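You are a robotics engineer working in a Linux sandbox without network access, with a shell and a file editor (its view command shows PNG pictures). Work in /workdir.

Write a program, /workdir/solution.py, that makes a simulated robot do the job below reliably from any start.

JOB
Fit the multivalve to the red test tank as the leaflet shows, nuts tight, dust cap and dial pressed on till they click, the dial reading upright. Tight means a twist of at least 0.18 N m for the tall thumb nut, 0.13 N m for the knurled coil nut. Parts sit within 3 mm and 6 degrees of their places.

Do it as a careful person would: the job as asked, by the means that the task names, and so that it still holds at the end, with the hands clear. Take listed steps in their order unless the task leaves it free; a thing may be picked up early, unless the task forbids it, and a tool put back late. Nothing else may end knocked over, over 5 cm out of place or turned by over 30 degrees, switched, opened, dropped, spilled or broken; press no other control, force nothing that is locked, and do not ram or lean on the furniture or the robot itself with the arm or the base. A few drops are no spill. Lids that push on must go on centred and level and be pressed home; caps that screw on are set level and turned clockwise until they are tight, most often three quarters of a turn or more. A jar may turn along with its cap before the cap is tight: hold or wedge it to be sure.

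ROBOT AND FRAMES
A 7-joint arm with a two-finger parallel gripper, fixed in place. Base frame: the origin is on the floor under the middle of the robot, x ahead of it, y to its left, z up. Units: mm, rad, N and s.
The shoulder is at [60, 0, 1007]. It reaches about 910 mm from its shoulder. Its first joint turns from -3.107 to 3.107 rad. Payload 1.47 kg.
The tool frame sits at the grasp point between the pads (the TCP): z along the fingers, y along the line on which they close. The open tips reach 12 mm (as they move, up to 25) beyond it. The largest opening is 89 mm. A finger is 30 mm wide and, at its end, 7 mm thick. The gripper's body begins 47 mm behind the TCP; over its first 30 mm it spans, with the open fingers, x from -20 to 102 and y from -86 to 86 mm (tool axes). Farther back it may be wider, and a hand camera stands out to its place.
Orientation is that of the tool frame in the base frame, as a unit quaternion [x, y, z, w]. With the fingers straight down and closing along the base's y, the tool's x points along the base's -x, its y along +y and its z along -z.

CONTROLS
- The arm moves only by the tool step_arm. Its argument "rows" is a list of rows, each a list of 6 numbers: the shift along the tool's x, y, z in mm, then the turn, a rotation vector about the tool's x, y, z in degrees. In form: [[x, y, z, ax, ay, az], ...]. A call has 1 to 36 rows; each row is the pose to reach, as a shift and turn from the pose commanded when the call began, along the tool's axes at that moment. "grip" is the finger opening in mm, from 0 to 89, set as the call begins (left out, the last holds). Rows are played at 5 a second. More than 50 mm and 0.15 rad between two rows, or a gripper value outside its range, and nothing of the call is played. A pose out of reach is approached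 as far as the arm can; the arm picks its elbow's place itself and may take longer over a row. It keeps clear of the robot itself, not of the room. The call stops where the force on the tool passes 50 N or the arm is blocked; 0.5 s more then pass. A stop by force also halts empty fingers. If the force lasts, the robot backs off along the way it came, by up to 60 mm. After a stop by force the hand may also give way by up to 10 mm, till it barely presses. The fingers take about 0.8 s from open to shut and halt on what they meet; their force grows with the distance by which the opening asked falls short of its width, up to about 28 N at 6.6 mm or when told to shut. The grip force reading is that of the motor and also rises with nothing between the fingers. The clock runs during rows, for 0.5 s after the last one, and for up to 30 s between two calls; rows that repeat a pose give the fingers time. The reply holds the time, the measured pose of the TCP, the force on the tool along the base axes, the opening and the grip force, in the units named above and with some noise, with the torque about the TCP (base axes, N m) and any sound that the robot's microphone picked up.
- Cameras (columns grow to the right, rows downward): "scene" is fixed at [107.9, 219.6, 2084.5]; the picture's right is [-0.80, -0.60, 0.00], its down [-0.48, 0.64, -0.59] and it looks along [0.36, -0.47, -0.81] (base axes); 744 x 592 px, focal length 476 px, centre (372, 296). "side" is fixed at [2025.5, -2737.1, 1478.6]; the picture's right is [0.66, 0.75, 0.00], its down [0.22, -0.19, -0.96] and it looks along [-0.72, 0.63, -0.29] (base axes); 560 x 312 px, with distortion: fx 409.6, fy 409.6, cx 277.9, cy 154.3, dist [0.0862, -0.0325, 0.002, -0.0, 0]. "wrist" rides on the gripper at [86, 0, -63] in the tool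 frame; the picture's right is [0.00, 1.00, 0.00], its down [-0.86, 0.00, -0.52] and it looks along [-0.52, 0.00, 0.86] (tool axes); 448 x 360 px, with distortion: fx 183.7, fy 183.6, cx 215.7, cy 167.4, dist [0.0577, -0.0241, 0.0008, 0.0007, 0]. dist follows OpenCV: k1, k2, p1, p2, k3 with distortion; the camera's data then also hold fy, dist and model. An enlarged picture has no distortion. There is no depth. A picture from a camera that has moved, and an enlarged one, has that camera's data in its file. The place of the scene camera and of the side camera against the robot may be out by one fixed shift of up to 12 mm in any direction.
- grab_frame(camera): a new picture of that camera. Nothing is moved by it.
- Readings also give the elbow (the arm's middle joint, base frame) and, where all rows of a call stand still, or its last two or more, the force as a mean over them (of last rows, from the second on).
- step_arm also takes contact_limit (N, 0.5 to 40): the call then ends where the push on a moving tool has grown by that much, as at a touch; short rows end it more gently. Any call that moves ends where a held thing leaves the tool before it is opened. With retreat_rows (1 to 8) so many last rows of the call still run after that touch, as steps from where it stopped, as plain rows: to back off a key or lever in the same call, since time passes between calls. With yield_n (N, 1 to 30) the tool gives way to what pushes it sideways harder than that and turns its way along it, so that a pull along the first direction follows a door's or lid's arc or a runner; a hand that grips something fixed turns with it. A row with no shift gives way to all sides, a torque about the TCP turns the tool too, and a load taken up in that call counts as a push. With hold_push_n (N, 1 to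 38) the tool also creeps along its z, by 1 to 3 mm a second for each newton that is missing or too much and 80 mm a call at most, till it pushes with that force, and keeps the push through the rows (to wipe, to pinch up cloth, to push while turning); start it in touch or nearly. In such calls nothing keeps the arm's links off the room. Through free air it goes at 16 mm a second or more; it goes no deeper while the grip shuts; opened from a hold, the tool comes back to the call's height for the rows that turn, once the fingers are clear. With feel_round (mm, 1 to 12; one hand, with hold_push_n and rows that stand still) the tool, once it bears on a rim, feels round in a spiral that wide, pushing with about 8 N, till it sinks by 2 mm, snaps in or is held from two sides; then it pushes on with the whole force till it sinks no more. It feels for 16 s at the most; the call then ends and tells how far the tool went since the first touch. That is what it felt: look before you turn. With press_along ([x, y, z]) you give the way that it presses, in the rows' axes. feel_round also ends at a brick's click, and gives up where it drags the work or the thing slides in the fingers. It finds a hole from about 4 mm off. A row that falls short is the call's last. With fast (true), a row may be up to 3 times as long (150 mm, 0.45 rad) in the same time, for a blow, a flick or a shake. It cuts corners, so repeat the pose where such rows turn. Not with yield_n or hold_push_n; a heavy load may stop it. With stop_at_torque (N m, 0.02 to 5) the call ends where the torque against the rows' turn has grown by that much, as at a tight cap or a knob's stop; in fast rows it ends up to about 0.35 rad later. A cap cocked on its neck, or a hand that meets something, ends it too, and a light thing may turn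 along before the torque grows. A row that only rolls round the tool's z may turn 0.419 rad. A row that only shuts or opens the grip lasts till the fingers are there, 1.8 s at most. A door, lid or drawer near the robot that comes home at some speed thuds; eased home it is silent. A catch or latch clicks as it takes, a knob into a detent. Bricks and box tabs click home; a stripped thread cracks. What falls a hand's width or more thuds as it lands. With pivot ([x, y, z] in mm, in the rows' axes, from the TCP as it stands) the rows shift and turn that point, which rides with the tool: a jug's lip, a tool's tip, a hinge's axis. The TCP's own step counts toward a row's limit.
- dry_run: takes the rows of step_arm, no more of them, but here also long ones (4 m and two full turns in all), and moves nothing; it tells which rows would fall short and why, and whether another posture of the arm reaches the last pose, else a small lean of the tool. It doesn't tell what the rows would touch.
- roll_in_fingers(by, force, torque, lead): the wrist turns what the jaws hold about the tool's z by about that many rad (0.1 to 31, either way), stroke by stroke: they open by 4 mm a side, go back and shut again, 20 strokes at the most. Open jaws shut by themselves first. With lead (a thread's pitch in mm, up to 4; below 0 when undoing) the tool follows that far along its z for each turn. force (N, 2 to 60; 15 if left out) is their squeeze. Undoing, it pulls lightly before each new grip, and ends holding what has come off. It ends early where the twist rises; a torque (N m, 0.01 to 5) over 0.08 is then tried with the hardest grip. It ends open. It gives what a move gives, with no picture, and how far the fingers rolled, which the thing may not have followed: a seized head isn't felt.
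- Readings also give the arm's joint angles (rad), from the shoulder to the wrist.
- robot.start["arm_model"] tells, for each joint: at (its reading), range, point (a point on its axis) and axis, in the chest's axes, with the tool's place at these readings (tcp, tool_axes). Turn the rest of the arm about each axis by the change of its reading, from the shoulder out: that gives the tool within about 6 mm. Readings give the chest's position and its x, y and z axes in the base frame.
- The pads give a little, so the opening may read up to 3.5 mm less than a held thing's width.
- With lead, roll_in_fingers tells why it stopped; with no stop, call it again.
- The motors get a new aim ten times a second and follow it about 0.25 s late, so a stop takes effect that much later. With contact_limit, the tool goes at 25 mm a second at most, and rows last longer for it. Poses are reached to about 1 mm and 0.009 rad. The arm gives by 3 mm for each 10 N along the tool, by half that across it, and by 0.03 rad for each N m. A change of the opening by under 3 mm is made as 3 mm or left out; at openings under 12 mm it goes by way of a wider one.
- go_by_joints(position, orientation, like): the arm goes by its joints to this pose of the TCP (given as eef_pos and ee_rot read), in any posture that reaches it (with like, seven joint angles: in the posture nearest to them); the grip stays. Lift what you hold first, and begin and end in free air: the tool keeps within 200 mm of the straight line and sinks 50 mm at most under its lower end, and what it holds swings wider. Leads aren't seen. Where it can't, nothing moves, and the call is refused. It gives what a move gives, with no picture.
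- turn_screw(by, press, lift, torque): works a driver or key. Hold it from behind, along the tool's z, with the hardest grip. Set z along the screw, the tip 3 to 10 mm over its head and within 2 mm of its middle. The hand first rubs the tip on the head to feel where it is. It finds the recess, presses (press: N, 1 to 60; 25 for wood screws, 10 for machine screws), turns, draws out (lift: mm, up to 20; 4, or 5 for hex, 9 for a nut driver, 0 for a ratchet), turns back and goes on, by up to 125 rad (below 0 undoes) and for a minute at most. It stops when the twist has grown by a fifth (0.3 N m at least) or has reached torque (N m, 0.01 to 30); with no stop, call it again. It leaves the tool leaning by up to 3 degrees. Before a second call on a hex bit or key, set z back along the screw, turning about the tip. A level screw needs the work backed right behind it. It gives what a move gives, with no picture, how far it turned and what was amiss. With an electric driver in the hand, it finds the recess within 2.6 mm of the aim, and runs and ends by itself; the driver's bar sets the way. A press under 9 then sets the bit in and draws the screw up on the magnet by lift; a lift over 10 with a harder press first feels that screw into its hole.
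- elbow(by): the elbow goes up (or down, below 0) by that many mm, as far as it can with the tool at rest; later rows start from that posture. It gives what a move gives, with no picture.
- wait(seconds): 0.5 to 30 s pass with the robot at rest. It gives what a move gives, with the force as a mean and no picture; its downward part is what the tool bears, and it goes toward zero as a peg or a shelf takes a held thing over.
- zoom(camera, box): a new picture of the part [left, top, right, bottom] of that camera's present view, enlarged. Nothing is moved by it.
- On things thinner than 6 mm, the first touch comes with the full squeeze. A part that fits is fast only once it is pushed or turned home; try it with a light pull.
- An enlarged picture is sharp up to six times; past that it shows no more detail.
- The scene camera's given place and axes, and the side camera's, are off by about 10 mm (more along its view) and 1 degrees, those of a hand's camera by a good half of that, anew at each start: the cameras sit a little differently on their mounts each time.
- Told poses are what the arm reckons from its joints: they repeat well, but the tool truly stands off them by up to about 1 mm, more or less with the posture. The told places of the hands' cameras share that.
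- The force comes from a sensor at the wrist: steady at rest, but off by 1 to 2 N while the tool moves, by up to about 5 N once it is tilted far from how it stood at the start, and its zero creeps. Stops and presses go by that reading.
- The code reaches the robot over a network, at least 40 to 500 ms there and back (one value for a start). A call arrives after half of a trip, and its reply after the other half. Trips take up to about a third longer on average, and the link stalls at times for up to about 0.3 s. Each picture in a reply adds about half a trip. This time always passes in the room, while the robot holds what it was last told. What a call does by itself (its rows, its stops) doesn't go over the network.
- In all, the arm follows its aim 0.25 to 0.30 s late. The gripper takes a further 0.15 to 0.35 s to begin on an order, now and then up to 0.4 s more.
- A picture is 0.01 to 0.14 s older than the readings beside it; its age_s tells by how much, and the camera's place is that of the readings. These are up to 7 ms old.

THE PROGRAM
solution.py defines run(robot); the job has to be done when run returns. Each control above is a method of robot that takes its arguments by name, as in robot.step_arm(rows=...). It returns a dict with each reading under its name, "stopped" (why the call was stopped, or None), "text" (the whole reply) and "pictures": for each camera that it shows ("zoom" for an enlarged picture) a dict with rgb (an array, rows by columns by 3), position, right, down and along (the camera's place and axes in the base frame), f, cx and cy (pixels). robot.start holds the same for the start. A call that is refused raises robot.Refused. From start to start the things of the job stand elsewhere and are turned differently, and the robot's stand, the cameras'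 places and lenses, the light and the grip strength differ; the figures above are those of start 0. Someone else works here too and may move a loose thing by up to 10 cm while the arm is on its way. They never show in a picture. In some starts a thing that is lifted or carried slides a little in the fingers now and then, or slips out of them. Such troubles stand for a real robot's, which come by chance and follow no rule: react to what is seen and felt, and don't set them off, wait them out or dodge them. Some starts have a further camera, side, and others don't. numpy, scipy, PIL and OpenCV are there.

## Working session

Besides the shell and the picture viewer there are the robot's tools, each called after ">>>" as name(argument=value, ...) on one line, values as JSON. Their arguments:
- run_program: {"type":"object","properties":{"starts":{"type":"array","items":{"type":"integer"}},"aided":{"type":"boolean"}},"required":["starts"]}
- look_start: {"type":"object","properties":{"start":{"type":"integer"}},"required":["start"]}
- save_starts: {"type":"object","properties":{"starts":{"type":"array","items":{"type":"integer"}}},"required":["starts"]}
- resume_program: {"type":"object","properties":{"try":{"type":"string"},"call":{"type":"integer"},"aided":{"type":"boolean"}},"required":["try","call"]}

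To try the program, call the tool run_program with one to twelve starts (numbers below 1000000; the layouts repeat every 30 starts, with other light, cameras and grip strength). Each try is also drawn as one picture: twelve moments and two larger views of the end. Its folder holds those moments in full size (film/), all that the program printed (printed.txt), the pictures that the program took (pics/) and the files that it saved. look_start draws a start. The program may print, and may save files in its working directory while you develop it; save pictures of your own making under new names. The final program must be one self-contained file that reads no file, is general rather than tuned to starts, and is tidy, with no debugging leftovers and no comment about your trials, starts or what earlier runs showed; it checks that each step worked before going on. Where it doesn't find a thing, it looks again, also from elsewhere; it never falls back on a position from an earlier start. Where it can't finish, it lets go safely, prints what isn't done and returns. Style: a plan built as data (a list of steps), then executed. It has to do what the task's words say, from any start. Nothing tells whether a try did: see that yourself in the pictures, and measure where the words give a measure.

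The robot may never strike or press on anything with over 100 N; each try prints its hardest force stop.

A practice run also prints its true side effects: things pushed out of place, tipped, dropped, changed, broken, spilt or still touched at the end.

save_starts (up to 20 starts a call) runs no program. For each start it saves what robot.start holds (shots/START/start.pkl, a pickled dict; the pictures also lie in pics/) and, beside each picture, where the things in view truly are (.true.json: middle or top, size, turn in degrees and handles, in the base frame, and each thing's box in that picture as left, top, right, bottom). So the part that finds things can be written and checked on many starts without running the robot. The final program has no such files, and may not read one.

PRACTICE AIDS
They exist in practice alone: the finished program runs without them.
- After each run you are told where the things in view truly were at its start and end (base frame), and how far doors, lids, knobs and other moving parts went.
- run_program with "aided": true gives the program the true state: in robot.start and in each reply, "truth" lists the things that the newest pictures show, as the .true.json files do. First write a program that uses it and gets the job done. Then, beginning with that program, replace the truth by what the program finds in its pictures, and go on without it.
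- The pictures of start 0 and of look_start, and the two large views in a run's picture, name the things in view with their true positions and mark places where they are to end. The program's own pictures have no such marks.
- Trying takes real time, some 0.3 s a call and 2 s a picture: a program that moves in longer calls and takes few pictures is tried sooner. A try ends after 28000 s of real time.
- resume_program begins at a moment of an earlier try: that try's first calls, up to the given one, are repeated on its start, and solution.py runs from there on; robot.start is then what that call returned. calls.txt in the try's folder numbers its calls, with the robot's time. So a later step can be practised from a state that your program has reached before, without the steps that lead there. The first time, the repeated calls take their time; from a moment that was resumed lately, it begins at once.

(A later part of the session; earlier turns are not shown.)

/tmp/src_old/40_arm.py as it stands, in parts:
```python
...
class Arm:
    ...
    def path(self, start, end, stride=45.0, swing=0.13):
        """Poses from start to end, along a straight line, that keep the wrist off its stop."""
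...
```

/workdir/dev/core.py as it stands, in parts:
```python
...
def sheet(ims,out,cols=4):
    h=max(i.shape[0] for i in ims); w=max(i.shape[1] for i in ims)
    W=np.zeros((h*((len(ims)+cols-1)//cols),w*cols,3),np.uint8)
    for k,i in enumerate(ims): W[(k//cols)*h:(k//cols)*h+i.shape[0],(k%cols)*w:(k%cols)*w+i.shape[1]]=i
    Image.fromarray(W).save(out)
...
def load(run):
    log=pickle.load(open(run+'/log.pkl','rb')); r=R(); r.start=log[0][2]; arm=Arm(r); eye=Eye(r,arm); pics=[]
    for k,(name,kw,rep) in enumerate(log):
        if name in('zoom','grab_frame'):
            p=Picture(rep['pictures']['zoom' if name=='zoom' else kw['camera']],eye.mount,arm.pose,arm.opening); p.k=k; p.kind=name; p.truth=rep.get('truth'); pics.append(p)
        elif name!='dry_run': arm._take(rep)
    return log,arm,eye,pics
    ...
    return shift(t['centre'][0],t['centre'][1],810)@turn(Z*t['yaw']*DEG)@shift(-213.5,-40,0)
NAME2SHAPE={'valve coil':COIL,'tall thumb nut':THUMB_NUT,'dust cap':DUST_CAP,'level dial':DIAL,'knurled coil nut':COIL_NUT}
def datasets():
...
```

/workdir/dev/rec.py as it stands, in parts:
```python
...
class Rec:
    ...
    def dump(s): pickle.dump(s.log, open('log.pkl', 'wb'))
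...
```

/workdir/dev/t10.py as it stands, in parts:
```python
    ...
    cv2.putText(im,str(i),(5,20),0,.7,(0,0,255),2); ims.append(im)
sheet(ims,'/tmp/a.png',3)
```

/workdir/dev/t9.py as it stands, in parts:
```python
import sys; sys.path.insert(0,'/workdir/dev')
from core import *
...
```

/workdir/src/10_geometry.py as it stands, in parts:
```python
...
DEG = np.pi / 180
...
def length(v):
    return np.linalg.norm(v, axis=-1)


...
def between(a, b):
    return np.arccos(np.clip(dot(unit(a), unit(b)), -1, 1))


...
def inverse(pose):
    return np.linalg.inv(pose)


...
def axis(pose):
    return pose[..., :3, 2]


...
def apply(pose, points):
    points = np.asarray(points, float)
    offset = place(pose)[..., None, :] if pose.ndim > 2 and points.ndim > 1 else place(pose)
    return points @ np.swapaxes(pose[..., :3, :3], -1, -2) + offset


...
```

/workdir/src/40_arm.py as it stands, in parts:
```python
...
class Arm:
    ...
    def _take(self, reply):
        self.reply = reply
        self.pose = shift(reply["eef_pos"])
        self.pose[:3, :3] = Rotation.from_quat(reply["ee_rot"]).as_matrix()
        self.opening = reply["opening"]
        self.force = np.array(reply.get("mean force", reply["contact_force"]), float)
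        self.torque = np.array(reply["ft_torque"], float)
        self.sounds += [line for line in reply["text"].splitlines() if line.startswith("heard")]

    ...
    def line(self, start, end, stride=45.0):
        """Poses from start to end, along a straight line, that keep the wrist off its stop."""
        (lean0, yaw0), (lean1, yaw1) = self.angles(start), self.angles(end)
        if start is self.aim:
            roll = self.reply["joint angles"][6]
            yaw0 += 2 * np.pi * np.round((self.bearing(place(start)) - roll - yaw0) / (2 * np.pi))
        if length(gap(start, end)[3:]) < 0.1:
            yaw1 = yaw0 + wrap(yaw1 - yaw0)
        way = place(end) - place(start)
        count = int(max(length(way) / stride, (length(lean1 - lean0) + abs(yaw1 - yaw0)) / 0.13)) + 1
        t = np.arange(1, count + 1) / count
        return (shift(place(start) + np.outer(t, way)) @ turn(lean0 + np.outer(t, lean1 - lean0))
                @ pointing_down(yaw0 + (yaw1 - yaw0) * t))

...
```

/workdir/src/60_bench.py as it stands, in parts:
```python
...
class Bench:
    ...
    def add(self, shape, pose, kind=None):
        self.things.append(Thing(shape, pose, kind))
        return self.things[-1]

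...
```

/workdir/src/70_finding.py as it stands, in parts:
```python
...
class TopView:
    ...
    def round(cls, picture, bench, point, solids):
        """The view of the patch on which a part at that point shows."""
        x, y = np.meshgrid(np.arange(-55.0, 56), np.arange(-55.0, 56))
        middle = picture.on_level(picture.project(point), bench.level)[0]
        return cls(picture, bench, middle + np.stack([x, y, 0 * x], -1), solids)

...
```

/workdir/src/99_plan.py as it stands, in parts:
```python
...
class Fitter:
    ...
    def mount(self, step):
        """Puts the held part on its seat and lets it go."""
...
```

```bash
cd /workdir && wc -l runs/028_start5/printed.txt && ls -la runs/028_start5 | head -20 && du -sh runs/028_start5 && head -120 runs/028_start5/printed.txt | cut -c1-170
```

```text
4152 runs/028_start5/printed.txt
total 1641020
drwxr-xr-x  4 agent agent       4096 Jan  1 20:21 .
drwxr-xr-x 42 agent agent       4096 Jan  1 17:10 ..
-rw-r--r--  1 agent agent     147799 Jan  1  1970 calls.txt
drwxr-xr-x  2 agent agent       4096 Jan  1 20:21 film
-rw-r--r--  1 agent agent    1153395 Jan  1  1970 film.png
-rw-r--r--  1 agent agent 1671166757 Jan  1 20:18 log.pkl
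drwxr-xr-x  2 agent agent     270336 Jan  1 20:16 pics
-rw-r--r--  1 agent agent     262419 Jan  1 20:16 printed.txt
-rw-r--r--  1 agent agent     106388 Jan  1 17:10 solution.py
-rw-r--r--  1 agent agent    2419466 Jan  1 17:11 state0.pkl
-rw-r--r--  1 agent agent    2419644 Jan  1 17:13 state1.pkl
-rw-r--r--  1 agent agent    2419637 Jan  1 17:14 state2.pkl
2.4G	runs/028_start5
[16 t30]   see [32, 150] [('coil', 1, 2.2), ('coil', 0, 1.53)]
[17 t30]   see [223, -141] [('dust cap', 1, 2.06), ('dust cap', -1, 1.84)]
[18 t30]   see [-80, -127] [('dial', 1, 2.11), ('thumb nut', 1, 1.01)]
[19 t30]   see [154, -116] [('seal ring', 1, 1.77), ('seal ring', 1, 1.33)]
[19 t30]   see [136, -115] [('ring stand', 1, 1.52)]
[20 t30]   see [-152, 103] [('thumb nut', 0, 1.84), ('thumb nut', 1, 1.12)]
[21 t30]   see [56, -165] [('thumb nut', 0, 1.82), ('thumb nut', 1, 1.07)]
[22 t30]   see [90, -31] [('dial', 0, 1.44), ('coil nut', 0, 1.26)]
[23 t30]   see [39, -90] []
[23 t30] ===== seal ring round the collar real 48
[25 t48] visit [-102, -28] 250 True
[27 t48]   see [-129, -63] [('coil nut', 1, 1.78), ('thumb nut', -1, 1.37)]
[30 t62] visit [136, -115] 170 True
[32 t62]   see [136, -115] [('seal ring', 1, 1.75), ('dial', 0, 1.34)]
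[32 t62]   see [139, -116] []
[32 t62] take seal ring [139, -116] lean 0 w12 -> goal
[37 t69]   reach_round q0.61 n272 [-0.5   1.75  0.11  0.79  0.46  0.  ]
[39 t72]   lower True left [-0.12 -0.47  1.71] dF [0.1 0.  0.2]
[41 t75]   took 11.5
[44 t79]   in hand [ 2.38  0.05 -3.  ] [0.3  0.05 0.  ] q0.60
[44 t79]   base q0.69 n97 [ 1.01  0.47  0.12 -0.01  0.01  0.  ]
[46 t80]   in hand [-0.29  0.14 -0.  ] [ 0.08  0.62 -0.  ] q0.60
[46 t80]   base q0.71 n95 [ 1.07  0.17  0.11 -0.01  0.    0.  ]
[50 t85]   trim [-0.14 -0.11 -0.23 -0.08  0.1  -0.11]
[51 t87]   lower True left [0.1  0.28 7.3 ] dF [-0.3 -0.2  0.6]
   !! 52 step_arm ['the tool went since the first touch: [-9.5, 2.8, 0.0]']
[52 t97]   call step_arm {'hold_push_n': 6, 'feel_round': 3}  [529.  121.  839.8] [-1.11 -0.88  6.01]
[53 t99]   call step_arm {'hold_push_n': 1}  [527.  124.5 839.8] [ 0.24 -1.19  1.8 ]
Setback: there is no way to carry the seal ring.
[57 t104]   in hand [-0.61 -0.33 -0.17] [-0.18 -0.08  0.  ] q0.60
[59 t107]   lower False left [-0.07 -0.37 -0.3 ] dF [-0.3  0.   0. ]
[61 t110]   let go [-15, -169]
[64 t121] visit [-15, -169] 170 True
[66 t121]   see [13, -94] [('coil nut', 1, 0.78), ('coil nut', 0, 0.77)]
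[67 t121]   see [-3, -94] [('coil nut', 1, 0.68), ('dial', -1, 0.59)]
[68 t121]   see [-84, -212] []
[69 t121]   see [-81, -130] [('dial', 1, 2.14), ('thumb nut', 0, 1.2)]
[70 t121]   see [59, -166] [('thumb nut', 0, 1.74), ('thumb nut', -1, 0.95)]
[71 t121]   see [-15, -169] [('seal ring', 1, 1.99), ('seal ring', 1, 1.71)]
[71 t121]   see [-17, -170] []
[71 t121] take seal ring [-17, -170] lean 0 w12 -> goal
[76 t135]   reach_round q0.68 n274 [0.02 0.85 0.14 0.63 0.4  0.  ]
[78 t138]   lower True left [-0.03  0.17  1.71] dF [ 0.  -0.1  0.2]
[80 t141]   took 11.2
[83 t146]   in hand [ 0.54 -0.54 -0.37] [ 0.05 -0.04  0.  ] q0.64
[83 t146]   base q0.70 n123 [ 1.23 -0.15  0.25  0.02 -0.    0.03]
[85 t148]   trim [ 0.08 -0.32  0.07 -0.11 -0.11  0.06]
[86 t150]   lower True left [-0.21 -0.61  4.64] dF [0.2 0.4 0.3]
[88 t153]   let go [0, 0]
[89 t153]   base q0.82 n165 [ 0.07  0.7   0.37  0.07  0.02 -0.04]
[89 t153]   check q0.74 n274 [ 0.85 -1.68  1.4   0.09  0.22 -0.  ]
Done: seal ring round the collar.
[89 t153] ===== multivalve on the studs real 186
[92 t160] visit [213, 42] 230 True
[93 t160] take multivalve [213, 42] lean 7 w79 -> goal
[98 t167]   reach_round q0.68 n467 [-0.66  0.54  0.2  -0.21  0.69  0.06]
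[100 t173]   lower False left [0.22 0.54 0.97] dF [0.2 0.1 0.2]
[102 t177]   took 78.7
[105 t181]   in hand [ 0.88 -0.16 -1.75] [ 0.16  1.47 -0.06] q0.66
[105 t181]   base q0.79 n95 [ 0.31  0.44  0.04 -0.01  0.    0.22]
[109 t186]   trim [-0.06 -0.19  0.17  0.09  0.09 -0.15]
[110 t190]   lower True left [0.4  0.41 4.94] dF [ 0.3 -0.2  0.5]
[112 t194]   let go [4, 0]
[113 t194]   base q0.76 n44 [ 0.64  0.49 -0.06 -0.    0.01  0.  ]
[113 t194]   check q0.70 n459 [ 0.09  0.14  0.64 -0.37  0.72  0.24]
Done: multivalve on the studs.
[113 t194] ===== first thumb nut tight real 229
[116 t201] visit [-155, 106] 170 True
[118 t201]   see [-155, 106] [('thumb nut', 0, 1.85), ('thumb nut', -1, 1.26)]
[118 t201] take thumb nut [-151, 102] lean 37 w25 -> ([-159, 119], 1)
[123 t210]   reach_round q0.74 n211 [ 0.07  1.54 -1.88  0.32 -0.02 -0.  ]
[125 t214]   lower False left [ 0.17 -0.68 -0.05] dF [-0.3 -0.5  1.4]
[127 t216]   took 25.5
[130 t220]   in hand [-2.32 -0.65  3.55] [-0.02 17.78 -0.02] q0.79
[132 t224]   lower False left [0.08 0.16 0.34] dF [ 0.1 -0.1 -0.1]
[134 t228]   let go [-159, 119]
[134 t228] take thumb nut [-159, 119] lean 0 w25 -> goal
[139 t232]   reach_round q0.27 n274 [-0.24 -0.57 -0.   -0.14 -0.01 -0.  ]
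Setback: the thumb nut is no longer where it was seen.
[143 t242] visit [63, -167] 170 True
[145 t242]   see [15, -93] [('coil nut', 0, 0.86), ('coil nut', 1, 0.69)]
[146 t242]   see [0, -93] [('dial', 0, 0.9), ('coil nut', 1, 0.5)]
[147 t242]   see [63, -167] [('thumb nut', 0, 1.86), ('thumb nut', 1, 1.2)]
[147 t242] take thumb nut [63, -167] lean 0 w25 -> ([16, -169], 0)
[152 t253]   reach_round q0.64 n291 [ 0.06  1.81 -0.44  0.34  0.12  0.  ]
[154 t256]   lower False left [ 0.07 -0.34  0.58] dF [0.1 0.1 0.2]
[156 t259]   took 25.2
[159 t263]   in hand [-0.37 -0.12  0.11] [0.   0.04 0.12] q0.72
[161 t266]   lower True left [-0.04 -0.14  4.17] dF [ 0.   0.5 -0.2]
[163 t269]   let go [33, -169]
[163 t269] take thumb nut [33, -169] lean 38 w25 -> ([33, -169], 1)
[168 t273]   reach_round q0.74 n211 [-0.02 -0.42 -1.23  0.16 -0.18  0.  ]
[170 t277]   lower False left [-0.33 -0.04 -0.7 ] dF [-0.2 -0.2  0. ]
[172 t280]   took 25.5
[175 t285]   in hand [-0.67  0.02  0.02] [0.   0.65 0.  ] q0.74
[177 t288]   lower True left [0.06 0.12 1.77] dF [0.1 0.1 0.7]
[179 t292]   let go [33, -169]
[179 t292] take thumb nut [33, -169] lean 0 w25 -> goal
[184 t296]   reach_round q0.68 n275 [-2.13  1.    0.04  0.17 -0.27  0.  ]
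[186 t300]   lower False left [-0.64 -0.12 -0.68] dF [ 0.  -0.3  0.3]
[188 t303]   took 25.5
[191 t309]   in hand [-0.36 -0.92  0.19] [ 0.28 -0.01 -0.  ] q0.70
[191 t309]   base q0.70 n256 [ 0.1   0.33 -0.25  0.03 -0.02  0.16]
[196 t314]   trim [-0.17  0.21  0.11 -0.21 -0.   -0.21]
[197 t316]   lower True left [0.59 0.49 3.45] dF [0.1 0.2 0.8]
[198 t318]   push 4.0 [0.93 0.12 2.54] z 875.9
[201 t325]   catches False [ 0.22 -0.02 -0.12]
   !! 202 step_arm ['the tool went since the first touch: [1.5, 0.9, -1.5]', 'stopped in row 3: it sank and bears again, or is held from two sides; the commanded pose is 
[202 t332]   call step_arm {'hold_push_n': 6, 'feel_round': 3} stopped in row 3: it sank and bears again, or is held from t [478.  140.9 875.1] [-0.35  0.4   5.66]
[203 t334]   call step_arm {'hold_push_n': 1}  [478.  140.9 875.1] [-0.53 -0.07  1.43]
[204 t335]   push 4.0 [-0.57 -0.22  3.11] z 875.1
[207 t342]   catches False [ 1.81  0.16 -1.92]
Setback: the arm did not get through: it fell short.
   !! 210 step_arm ['stopped in row 3: the held thing left the tool; the commanded pose is now the measured one']
Setback: the part slipped out of the fingers.
[214 t353] visit [-114, -4] 250 True
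[217 t357] visit [-24, -96] 250 True
[219 t357]   see [-99, 82] [('thumb nut', 0, 1.06), ('thumb nut', -1, 0.76)]
[220 t357]   see [-46, -92] []
[221 t357]   see [25, -90] [('coil nut', 1, 0.72), ('dial', 0, 0.68)]
```

```bash
cd /workdir && python3 - <<'E'
import pickle,re
log=pickle.load(open('runs/028_start5/log.pkl','rb'))
keep=set(range(260))
for l in open('runs/028_start5/printed.txt'):
    m=re.match(r'\[(\d+) t\d+\]\s+(in hand|reach_round)',l)
    if m: keep.add(int(m.group(1)))
out=[]
for k,(n,kw,r) in enumerate(log):
    if k not in keep:
        if n in('zoom','grab_frame'): n='dry_run'
        r={a:b for a,b in r.items() if a!='pictures'}
    elif n not in('zoom','grab_frame','start'): r={a:b for a,b in r.items() if a!='pictures'}
    out.append((n,kw,r))
del log
pickle.dump(out,open('runs/028_start5/log.pkl','wb'))
E
rm -rf runs/028_start5/pics; du -sh runs; grep -c visit runs/028_start5/printed.txt; grep -v 'see \[\|visit' runs/028_start5/printed.txt | sed -n '88,140p' | cut -c1-150; grep -c "no travel" runs/028_start5/printed.txt
```

```text
2.4G	runs
1295
[4846 t6219]   reach_round q0.67 n275 [ 0.36 -1.54  0.02  0.19 -0.22  0.  ]
[4848 t6223]   lower False left [-0.22  0.19  0.26] dF [-0.2 -0.1  0.1]
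[4850 t6226]   took 24.9
Setback: the arm did not get through: it fell short.
[4857 t6242]   in hand [ 9.55 -0.09 -3.45] [ 0.02  9.74 -0.  ] q0.35
[4859 t6246]   lower False left [0.13 0.43 1.38] dF [0.5 0.1 1.1]
[4861 t6249]   let go [45, -169]
[4883 t6278] take thumb nut [49, -163] lean 37 w25 -> ([33, -169], 1)
[4888 t6291]   reach_round q0.56 n209 [-0.06  0.8  -1.01  0.95 -0.34 -0.  ]
[4890 t6295]   lower False left [ 0.13  0.11 -0.02] dF [0.1 0.3 0.3]
[4892 t6298]   took 24.9
[4895 t6304]   in hand [-2.56 -0.11  3.53] [-0.02 14.67 -0.02] q0.77
[4897 t6308]   lower False left [0.04 0.46 0.1 ] dF [-0.2 -0.1  0.2]
[4899 t6311]   let go [33, -168]
[4899 t6311] take thumb nut [33, -168] lean 0 w25 -> goal
[4904 t6316]   reach_round q0.36 n279 [-4.48  0.64 -0.02  0.07 -0.09  0.  ]
[4906 t6319]   lower False left [-0.02 -0.38  0.18] dF [-0.1  0.4  0. ]
[4908 t6322]   took 24.9
Setback: the arm did not get through: it fell short.
[4915 t6341]   in hand [-10.12  -0.29   2.75] [  0.17 -30.84   0.05] q0.67
[4917 t6345]   lower False left [ 0.19 -0.11  0.23] dF [ 0.1 -0.1  0. ]
[4919 t6348]   let go [-159, 119]
[6763 t8787] take thumb nut [-157, 121] lean 0 w25 -> goal
[6768 t8794]   reach_round q0.65 n275 [ 0.21  0.17 -0.02  0.09 -0.2   0.  ]
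[6770 t8797]   lower False left [0.17 0.16 0.4 ] dF [ 0.  -0.1 -0.1]
[6772 t8800]   took 25.5
Setback: the arm did not get through: it fell short.
[6779 t8817]   in hand [ 4.11 -0.84 -5.5 ] [ 0.18  2.31 -0.  ] q0.66
[6781 t8821]   lower True left [ 0.55 -0.7   2.52] dF [-0.5  0.   1. ]
[6783 t8824]   let go [-158, 118]
[6793 t8828] take thumb nut [-158, 122] lean 0 w25 -> goal
[6798 t8840]   reach_round q0.65 n275 [ 0.17 -0.77 -0.02  0.08 -0.19 -0.  ]
[6800 t8844]   lower False left [-0.16  0.26 -0.2 ] dF [ 0.3 -0.2 -0.2]
[6802 t8846]   took 24.9
Setback: the arm did not get through: it fell short.
[6809 t8864]   in hand [11.57  0.1  -4.98] [-0.07  9.33  0.01] q0.40
[6811 t8868]   lower True left [0.69 0.1  3.07] dF [-0.4 -0.2  1. ]
[6813 t8871]   let go [-159, 119]
[6826 t8881] take thumb nut [-159, 123] lean 52 w25 -> ([-159, 119], 1)
[6831 t8893]   reach_round q0.61 n257 [ 0.01  1.02  0.29  0.32 -0.27  0.  ]
[6833 t8897]   lower False left [ 0.03 -0.03  0.04] dF [ 0.1  0.  -0.1]
[6835 t8900]   took 24.9
[6838 t8905]   in hand [-0.53 -0.36 -0.17] [ 0.31 -1.23 -0.23] q0.79
[6840 t8908]   lower True left [-0.65  0.51  4.89] dF [-0.3  0.   0.9]
[6842 t8911]   let go [-160, 119]
[6842 t8911] take thumb nut [-160, 119] lean 0 w25 -> goal
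[6847 t8916]   reach_round q0.66 n276 [ 1.17  0.78 -0.   -0.08  0.21  0.  ]
[6849 t8920]   lower False left [ 0.2  -0.49 -0.04] dF [ 0.2 -0.1 -0.2]
[6851 t8922]   took 25.5
Setback: the arm did not get through: it fell short.
[6858 t8940]   in hand [ 4.12 -0.75 -5.56] [-0.18 13.1   0.02] q0.72
[6860 t8943]   lower True left [-0.06 -0.07  4.25] dF [0.5 0.1 0.4]
[6862 t8946]   let go [-159, 119]
0Traceback (most recent call last):
  File "<stdin>", line 2, in <module>
EOFError: Ran out of input
```

```bash
cd /workdir && python3 - <<'E'
import sys; sys.path.insert(0,'/workdir/dev')
from core import *
log,arm,eye,pics=load('runs/028_start5')
eye.mount[:]=pickle.load(open('runs/028_start5/state2.pkl','rb'))['mount']
P={p.k:p for p in pics}
ims=[]
for k in (37,44,46,83,123,130,139,175,191,6858,6890,6919):
    p=P[k]; im=(255*(p.rgb/255.)**0.7).astype(np.uint8); cv2.putText(im,str(k),(4,16),0,0.55,(255,255,0),2); ims.append(im)
    for o in p.truth or []:
        c=apply(inverse(p.tool),o['centre'])
        if length(c)<70 and o['name'] in('seal ring','tall thumb nut'): print(k,o['name'],'in tool',c.round(1),'tilt',o['tilt'],'yaw',o['yaw'],'tool lean %.0f'%(between(axis(p.tool),-Z)/DEG))
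sheet(ims,'/tmp/a.png',4)
for k in list(range(199,211))+list(range(6883,6889)):
    n,kw,r=log[k]; print(k,n,len(kw.get('rows',[])),r.get('time'),r.get('eef_pos'),np.round(r.get('joint angles',[]),2),r.get('mean force',r.get('contact_force')),r.get('ft_torque'),(r.get('stopped') or '')[:60], r['text'][:80] if n=='dry_run' else '')
E
```

```text
Traceback (most recent call last):
  File "<stdin>", line 3, in <module>
  File "/workdir/dev/core.py", line 22, in load
    log=pickle.load(open(run+'/log.pkl','rb')); r=R(); r.start=log[0][2]; arm=Arm(r); eye=Eye(r,arm); pics=[]
EOFError: Ran out of input
```

View /tmp/a.png

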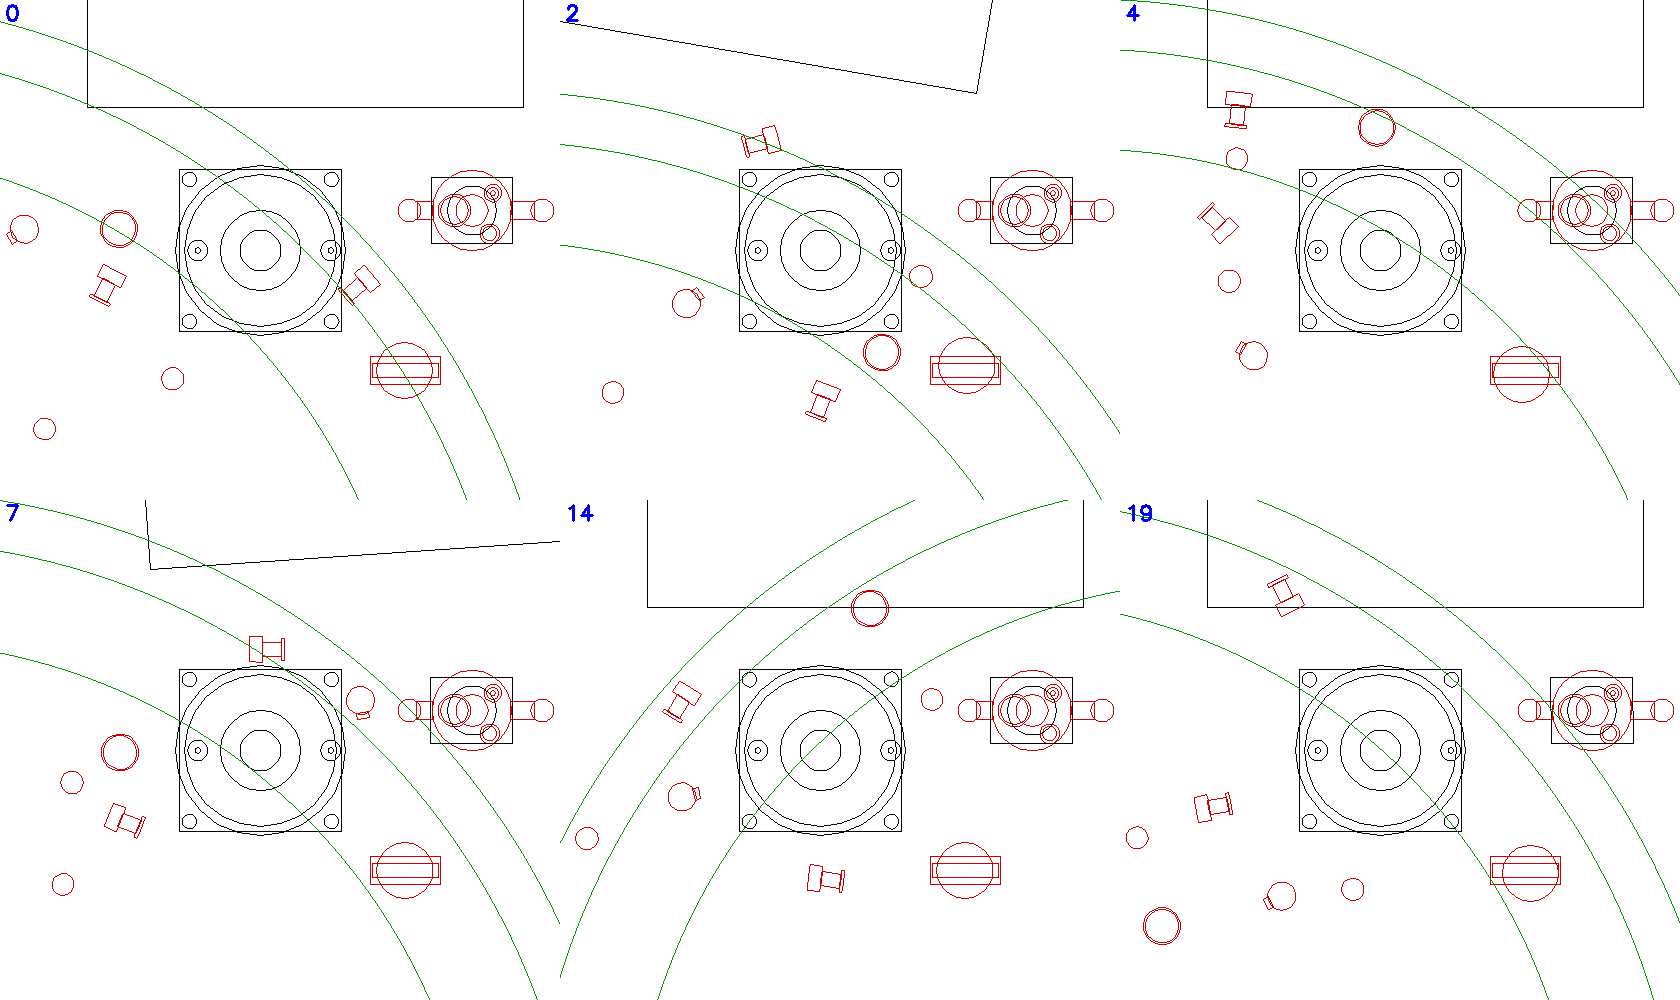

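```bash
cd /workdir && rm -f runs/028_start5/log.pkl && ls && ls src dev runs && wc -l src/* && df -h . | tail -1 && cat dev/rec.py dev/trace.py dev/build.py
```

```text
dev
pics
runs
shots
solution.py
src
start0
dev:
base.py
boot.py
build.py
core.py
geom.py
geom14.pkl
geom14b.pkl
geom2.py
lib.py
mont.py
ov.py
pr.sh
rec.py
show.py
t1.py
t10.py
t11.py
t2.py
t3.py
t4.py
t5.py
t6.py
t7.py
t8.py
t9.py
trace.py
x1.py
x10.py
x2.py
x3.py
x4.py
x5.py
x6.py
x7.py
x8.py
x9.py
y1.py

runs:
001_start0
003_start12
004_start12
005_start12
006_start12
007_start15
008_start15
009_start15
010_start14
011_start14
011_start18
011_start2
011_start5
012_start0
013_start0
014_start0
015_start0
016_start0
017_start0
018_start0
019_start0
020_start0
021_start0
022_start0
023_start0
024_start0
025_start0
026_start2
026_start9
027_start1
027_start10
027_start14
027_start17
027_start18
027_start3
027_start4
027_start5
027_start7
027_start8
028_start5

src:
10_geometry.py
20_shapes.py
30_picture.py
40_arm.py
50_eye.py
60_bench.py
70_finding.py
75_scout.py
80_planner.py
85_hand.py
99_plan.py
  256 src/10_geometry.py
  126 src/20_shapes.py
  247 src/30_picture.py
  196 src/40_arm.py
  136 src/50_eye.py
  129 src/60_bench.py
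  207 src/70_finding.py
  168 src/75_scout.py
  178 src/80_planner.py
  133 src/85_hand.py
  322 src/99_plan.py
 2098 total
/dev/vda        252G  2.4G   79G   3% /
import pickle, time, traceback
np.set_printoptions(precision=2, suppress=True, linewidth=160)
KNOWN=['mean force','time','eef_pos','ee_rot','contact_force','ft_torque','opening','finger_force','joint angles','elbow',"joints allow a turn about the tool's z of",'chest position','chest axes','truth']
class Rec:
    """Records all calls of a run."""
    def __init__(s, robot):
        s._r = robot; s.start = robot.start; s.Refused = robot.Refused; s.log = [('start', {}, robot.start)]
    def __getattr__(s, name):
        def call(**kw):
            r = getattr(s._r, name)(**kw); s.log.append((name, kw, r))
            extra = [l for l in r['text'].split('\n') if l.split(':')[0] not in KNOWN and 'every row is in reach' not in l and 'changed by as much' not in l]
            if extra and name not in ('zoom', 'grab_frame'): print('   !!', len(s.log) - 1, name, [e[:200] for e in extra])
            return r
        return call
    def dump(s): pickle.dump(s.log, open('log.pkl', 'wb'))
def say(arm, t=''):
    r = arm.reply; print(t, 't', r['time'], 'p', r['eef_pos'], 'F', arm.force, 'T', r['ft_torque'], 'w', r['opening'], r['finger_force'])
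def truth_of(robot, name):
    for _, _, r in robot.log[::-1]:
        t = [o for o in r.get('truth') or [] if o['name'] == name]
        if t: return t
def rel(a, b):
    g = gap(a, b); return np.r_[g[:3], g[3:] / DEG]
# dev instrumentation
import sys as _sys
_T={'robot':None,'fitter':None,'t0':time.time()}
def note(*a):
    r=_T['robot']; last=next((x[2] for x in r.log[::-1] if 'time' in x[2]),{})
    print('[%d t%.0f]'%(len(r.log)-1,last.get('time',0)),*a)
def _wrap(cls,name,after):
    f=getattr(cls,name)
    def g(self,*a,**k):
        out=f(self,*a,**k); after(self,out,*a,**k); return out
    setattr(cls,name,g)
def _tk(p): return apply(inverse(_T['fitter'].bench.tank),p).round().astype(int)[:2].tolist()
_refine,_locate,_identify=refine,locate,identify
def refine(pictures,shape,prior,*a,**k):
    f=_refine(pictures,shape,prior,*a,**k); who=_sys._getframe(1).f_code.co_name
    if who=='sight_seat': note('  base q%.2f n%d'%(f.quality,f.count),rel(prior,f.pose))
    return f
def locate(picture,shape,pose,*a,**k):
    f=_locate(picture,shape,pose,*a,**k); who=_sys._getframe(1).f_code.co_name
    if who in('reach_round','check'): note('  %s q%.2f n%d'%(who,f.quality,f.count),rel(pose,f.pose))
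    return f
def identify(picture,bench,point,solids,kinds):
    S=_identify(picture,bench,point,solids,kinds)
    note('  see',apply(inverse(bench.tank),point).round().astype(int)[:2].tolist(),[(x.kind.name,round(float(axis(x.pose)[2])),round(float(x.score),2)) for x in S[:2]]); return S
_look=Hand.look
def look(self,picture):
    h=self.held; _look(self,picture); tool=picture.tool; c=(0,0,np.mean(self.part.kind.band))
    note('  in hand',apply(self.held,c)-apply(h,c),turn_of(self.held@inverse(h))/DEG,'q%.2f'%_refine([picture],self.part.shape,tool@self.held,(.01,)*6,self.bench.solids(),(0.6,)).quality)
Hand.look=look
_take=Hand.take
def take(self,part,move):
    tool=part.pose@move.grasp; st=move.station
    note('take',part.kind.name,_tk(part.middle),'lean %.0f'%(between(axis(tool),-Z)/DEG),'w%.0f'%move.width,'->','goal' if st.final else (_tk(place(st.pose)),round(float(axis(st.pose)[2]))))
    ok=_take(self,part,move); note('  took' if ok else '  no way',self.arm.opening); return ok
Hand.take=take
_wrap(Hand,'let_go',lambda s,o,*a: note('  let go',_tk(o.middle)))
_lower=Arm.lower
def lower(self,end,*a):
    z=self.force; t=_lower(self,end,*a); note('  lower',t,'left',place(self.pose)-place(end),'dF',self.force-z); return t
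Arm.lower=lower
_wrap(Arm,'trim',lambda s,o,pose: note('  trim',rel(pose,s.pose)))
_wrap(Arm,'push',lambda s,o,f,zero: note('  push',f,s.force-zero,'z %.1f'%place(s.pose)[2]))
_wrap(Arm,'call',lambda s,o,c,**k: note('  call',c,{a:b for a,b in k.items() if a in('hold_push_n','feel_round','by')},o[:60],place(s.pose),s.force))
_wrap(Fitter,'thread_catches',lambda s,o,zero: note('  catches',o,np.array(_T['robot'].log[-2][2].get('mean force'))-zero))
_wrap(Fitter,'twist_home',lambda s,o,w: note('  twist',o))
_wrap(Scout,'visit',lambda s,o,p,r,d,*a,**k: note('visit',_tk(p),d,o))
_travel=Bench.travel
def travel(self,end,load=None):
    o=_travel(self,end,load)
    if not o: note('  no travel',_T['robot'].log[-1][0],_T['robot'].log[-1][2]['text'][:150] if _T['robot'].log[-1][0]=='dry_run' else '')
    return o
Bench.travel=travel
_attempt=Fitter.attempt
def attempt(self,step):
    note('=====',step.name,'real %.0f'%(time.time()-_T['t0']))
    st=dict(call=len(_T['robot'].log)-1,mount=self.eye.mount.copy(),tank=self.bench.tank,aim=self.arm.aim,first=_T['start0'],
        things=[(next(k for k,v in globals().items() if v is t.shape),t.pose,t.kind and t.kind.name) for t in self.bench.things],
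        mounted={PLAN.index(k):self.bench.things.index(v) for k,v in self.mounted.items()},seen=self.scout.seen.copy())
    pickle.dump(st,open('state%d.pkl'%PLAN.index(step),'wb'))
    return _attempt(self,step)
Fitter.attempt=attempt
_over=Scout.overview
def overview(self):
    _T['fitter']=type('F',(),{'bench':self.bench})(); _over(self)
Scout.overview=overview
_run=run
def resume(robot,folder,index):
    st=pickle.load(open('/workdir/runs/%s/state%d.pkl'%(folder,index),'rb')); now=robot.start; robot.start=_T['start0']=st['first']
    f=Fitter.__new__(Fitter); f.arm=arm=Arm(robot); f.eye=eye=Eye(robot,arm); eye.mount[:]=st['mount']
    if 'eef_pos' in now: arm._take(now)
    else: arm._take(robot.wait(seconds=0.5))
    arm.aim=st['aim']; f.bench=bench=Bench(arm,st['tank']); kinds={k.name:k for k in SMALL_KINDS+(BODY,HOLDER)}
    bench.things=[Thing(globals()[n],p,kinds.get(k)) for n,p,k in st['things']]
    f.mounted={PLAN[k]:bench.things[v] for k,v in st['mounted'].items()}; f.base=f.mounted.get(PLAN[1],bench.things[0]); f.stray=None
    f.scout=Scout(arm,eye,bench,[s.kind for s in PLAN[index:]]); f.scout.seen=st['seen']; f.planner=Planner(arm,bench); f.hand=Hand(arm,eye,bench,f.planner); _T['fitter']=f
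    for step in PLAN[index:RESUME[2] if len(RESUME)>2 else None]:
        if not f.attempt(step): break
RESUME=None
def run(robot):
    robot=_T['robot']=Rec(robot); _T['start0']=robot.start
    try: _run(robot) if RESUME is None else resume(robot,*RESUME[:2])
    except Exception: traceback.print_exc(file=_sys.stdout)
    finally: note('end real %.0f'%(time.time()-_T['t0'])); robot.dump()
import glob,sys
src=''.join(open(f).read() for f in sorted(glob.glob('/workdir/src/*.py')))
for f in sys.argv[1:]: src+='\n\n'+open(f).read()
open('/workdir/solution.py','w').write(src.rstrip('\n')+'\n')
```

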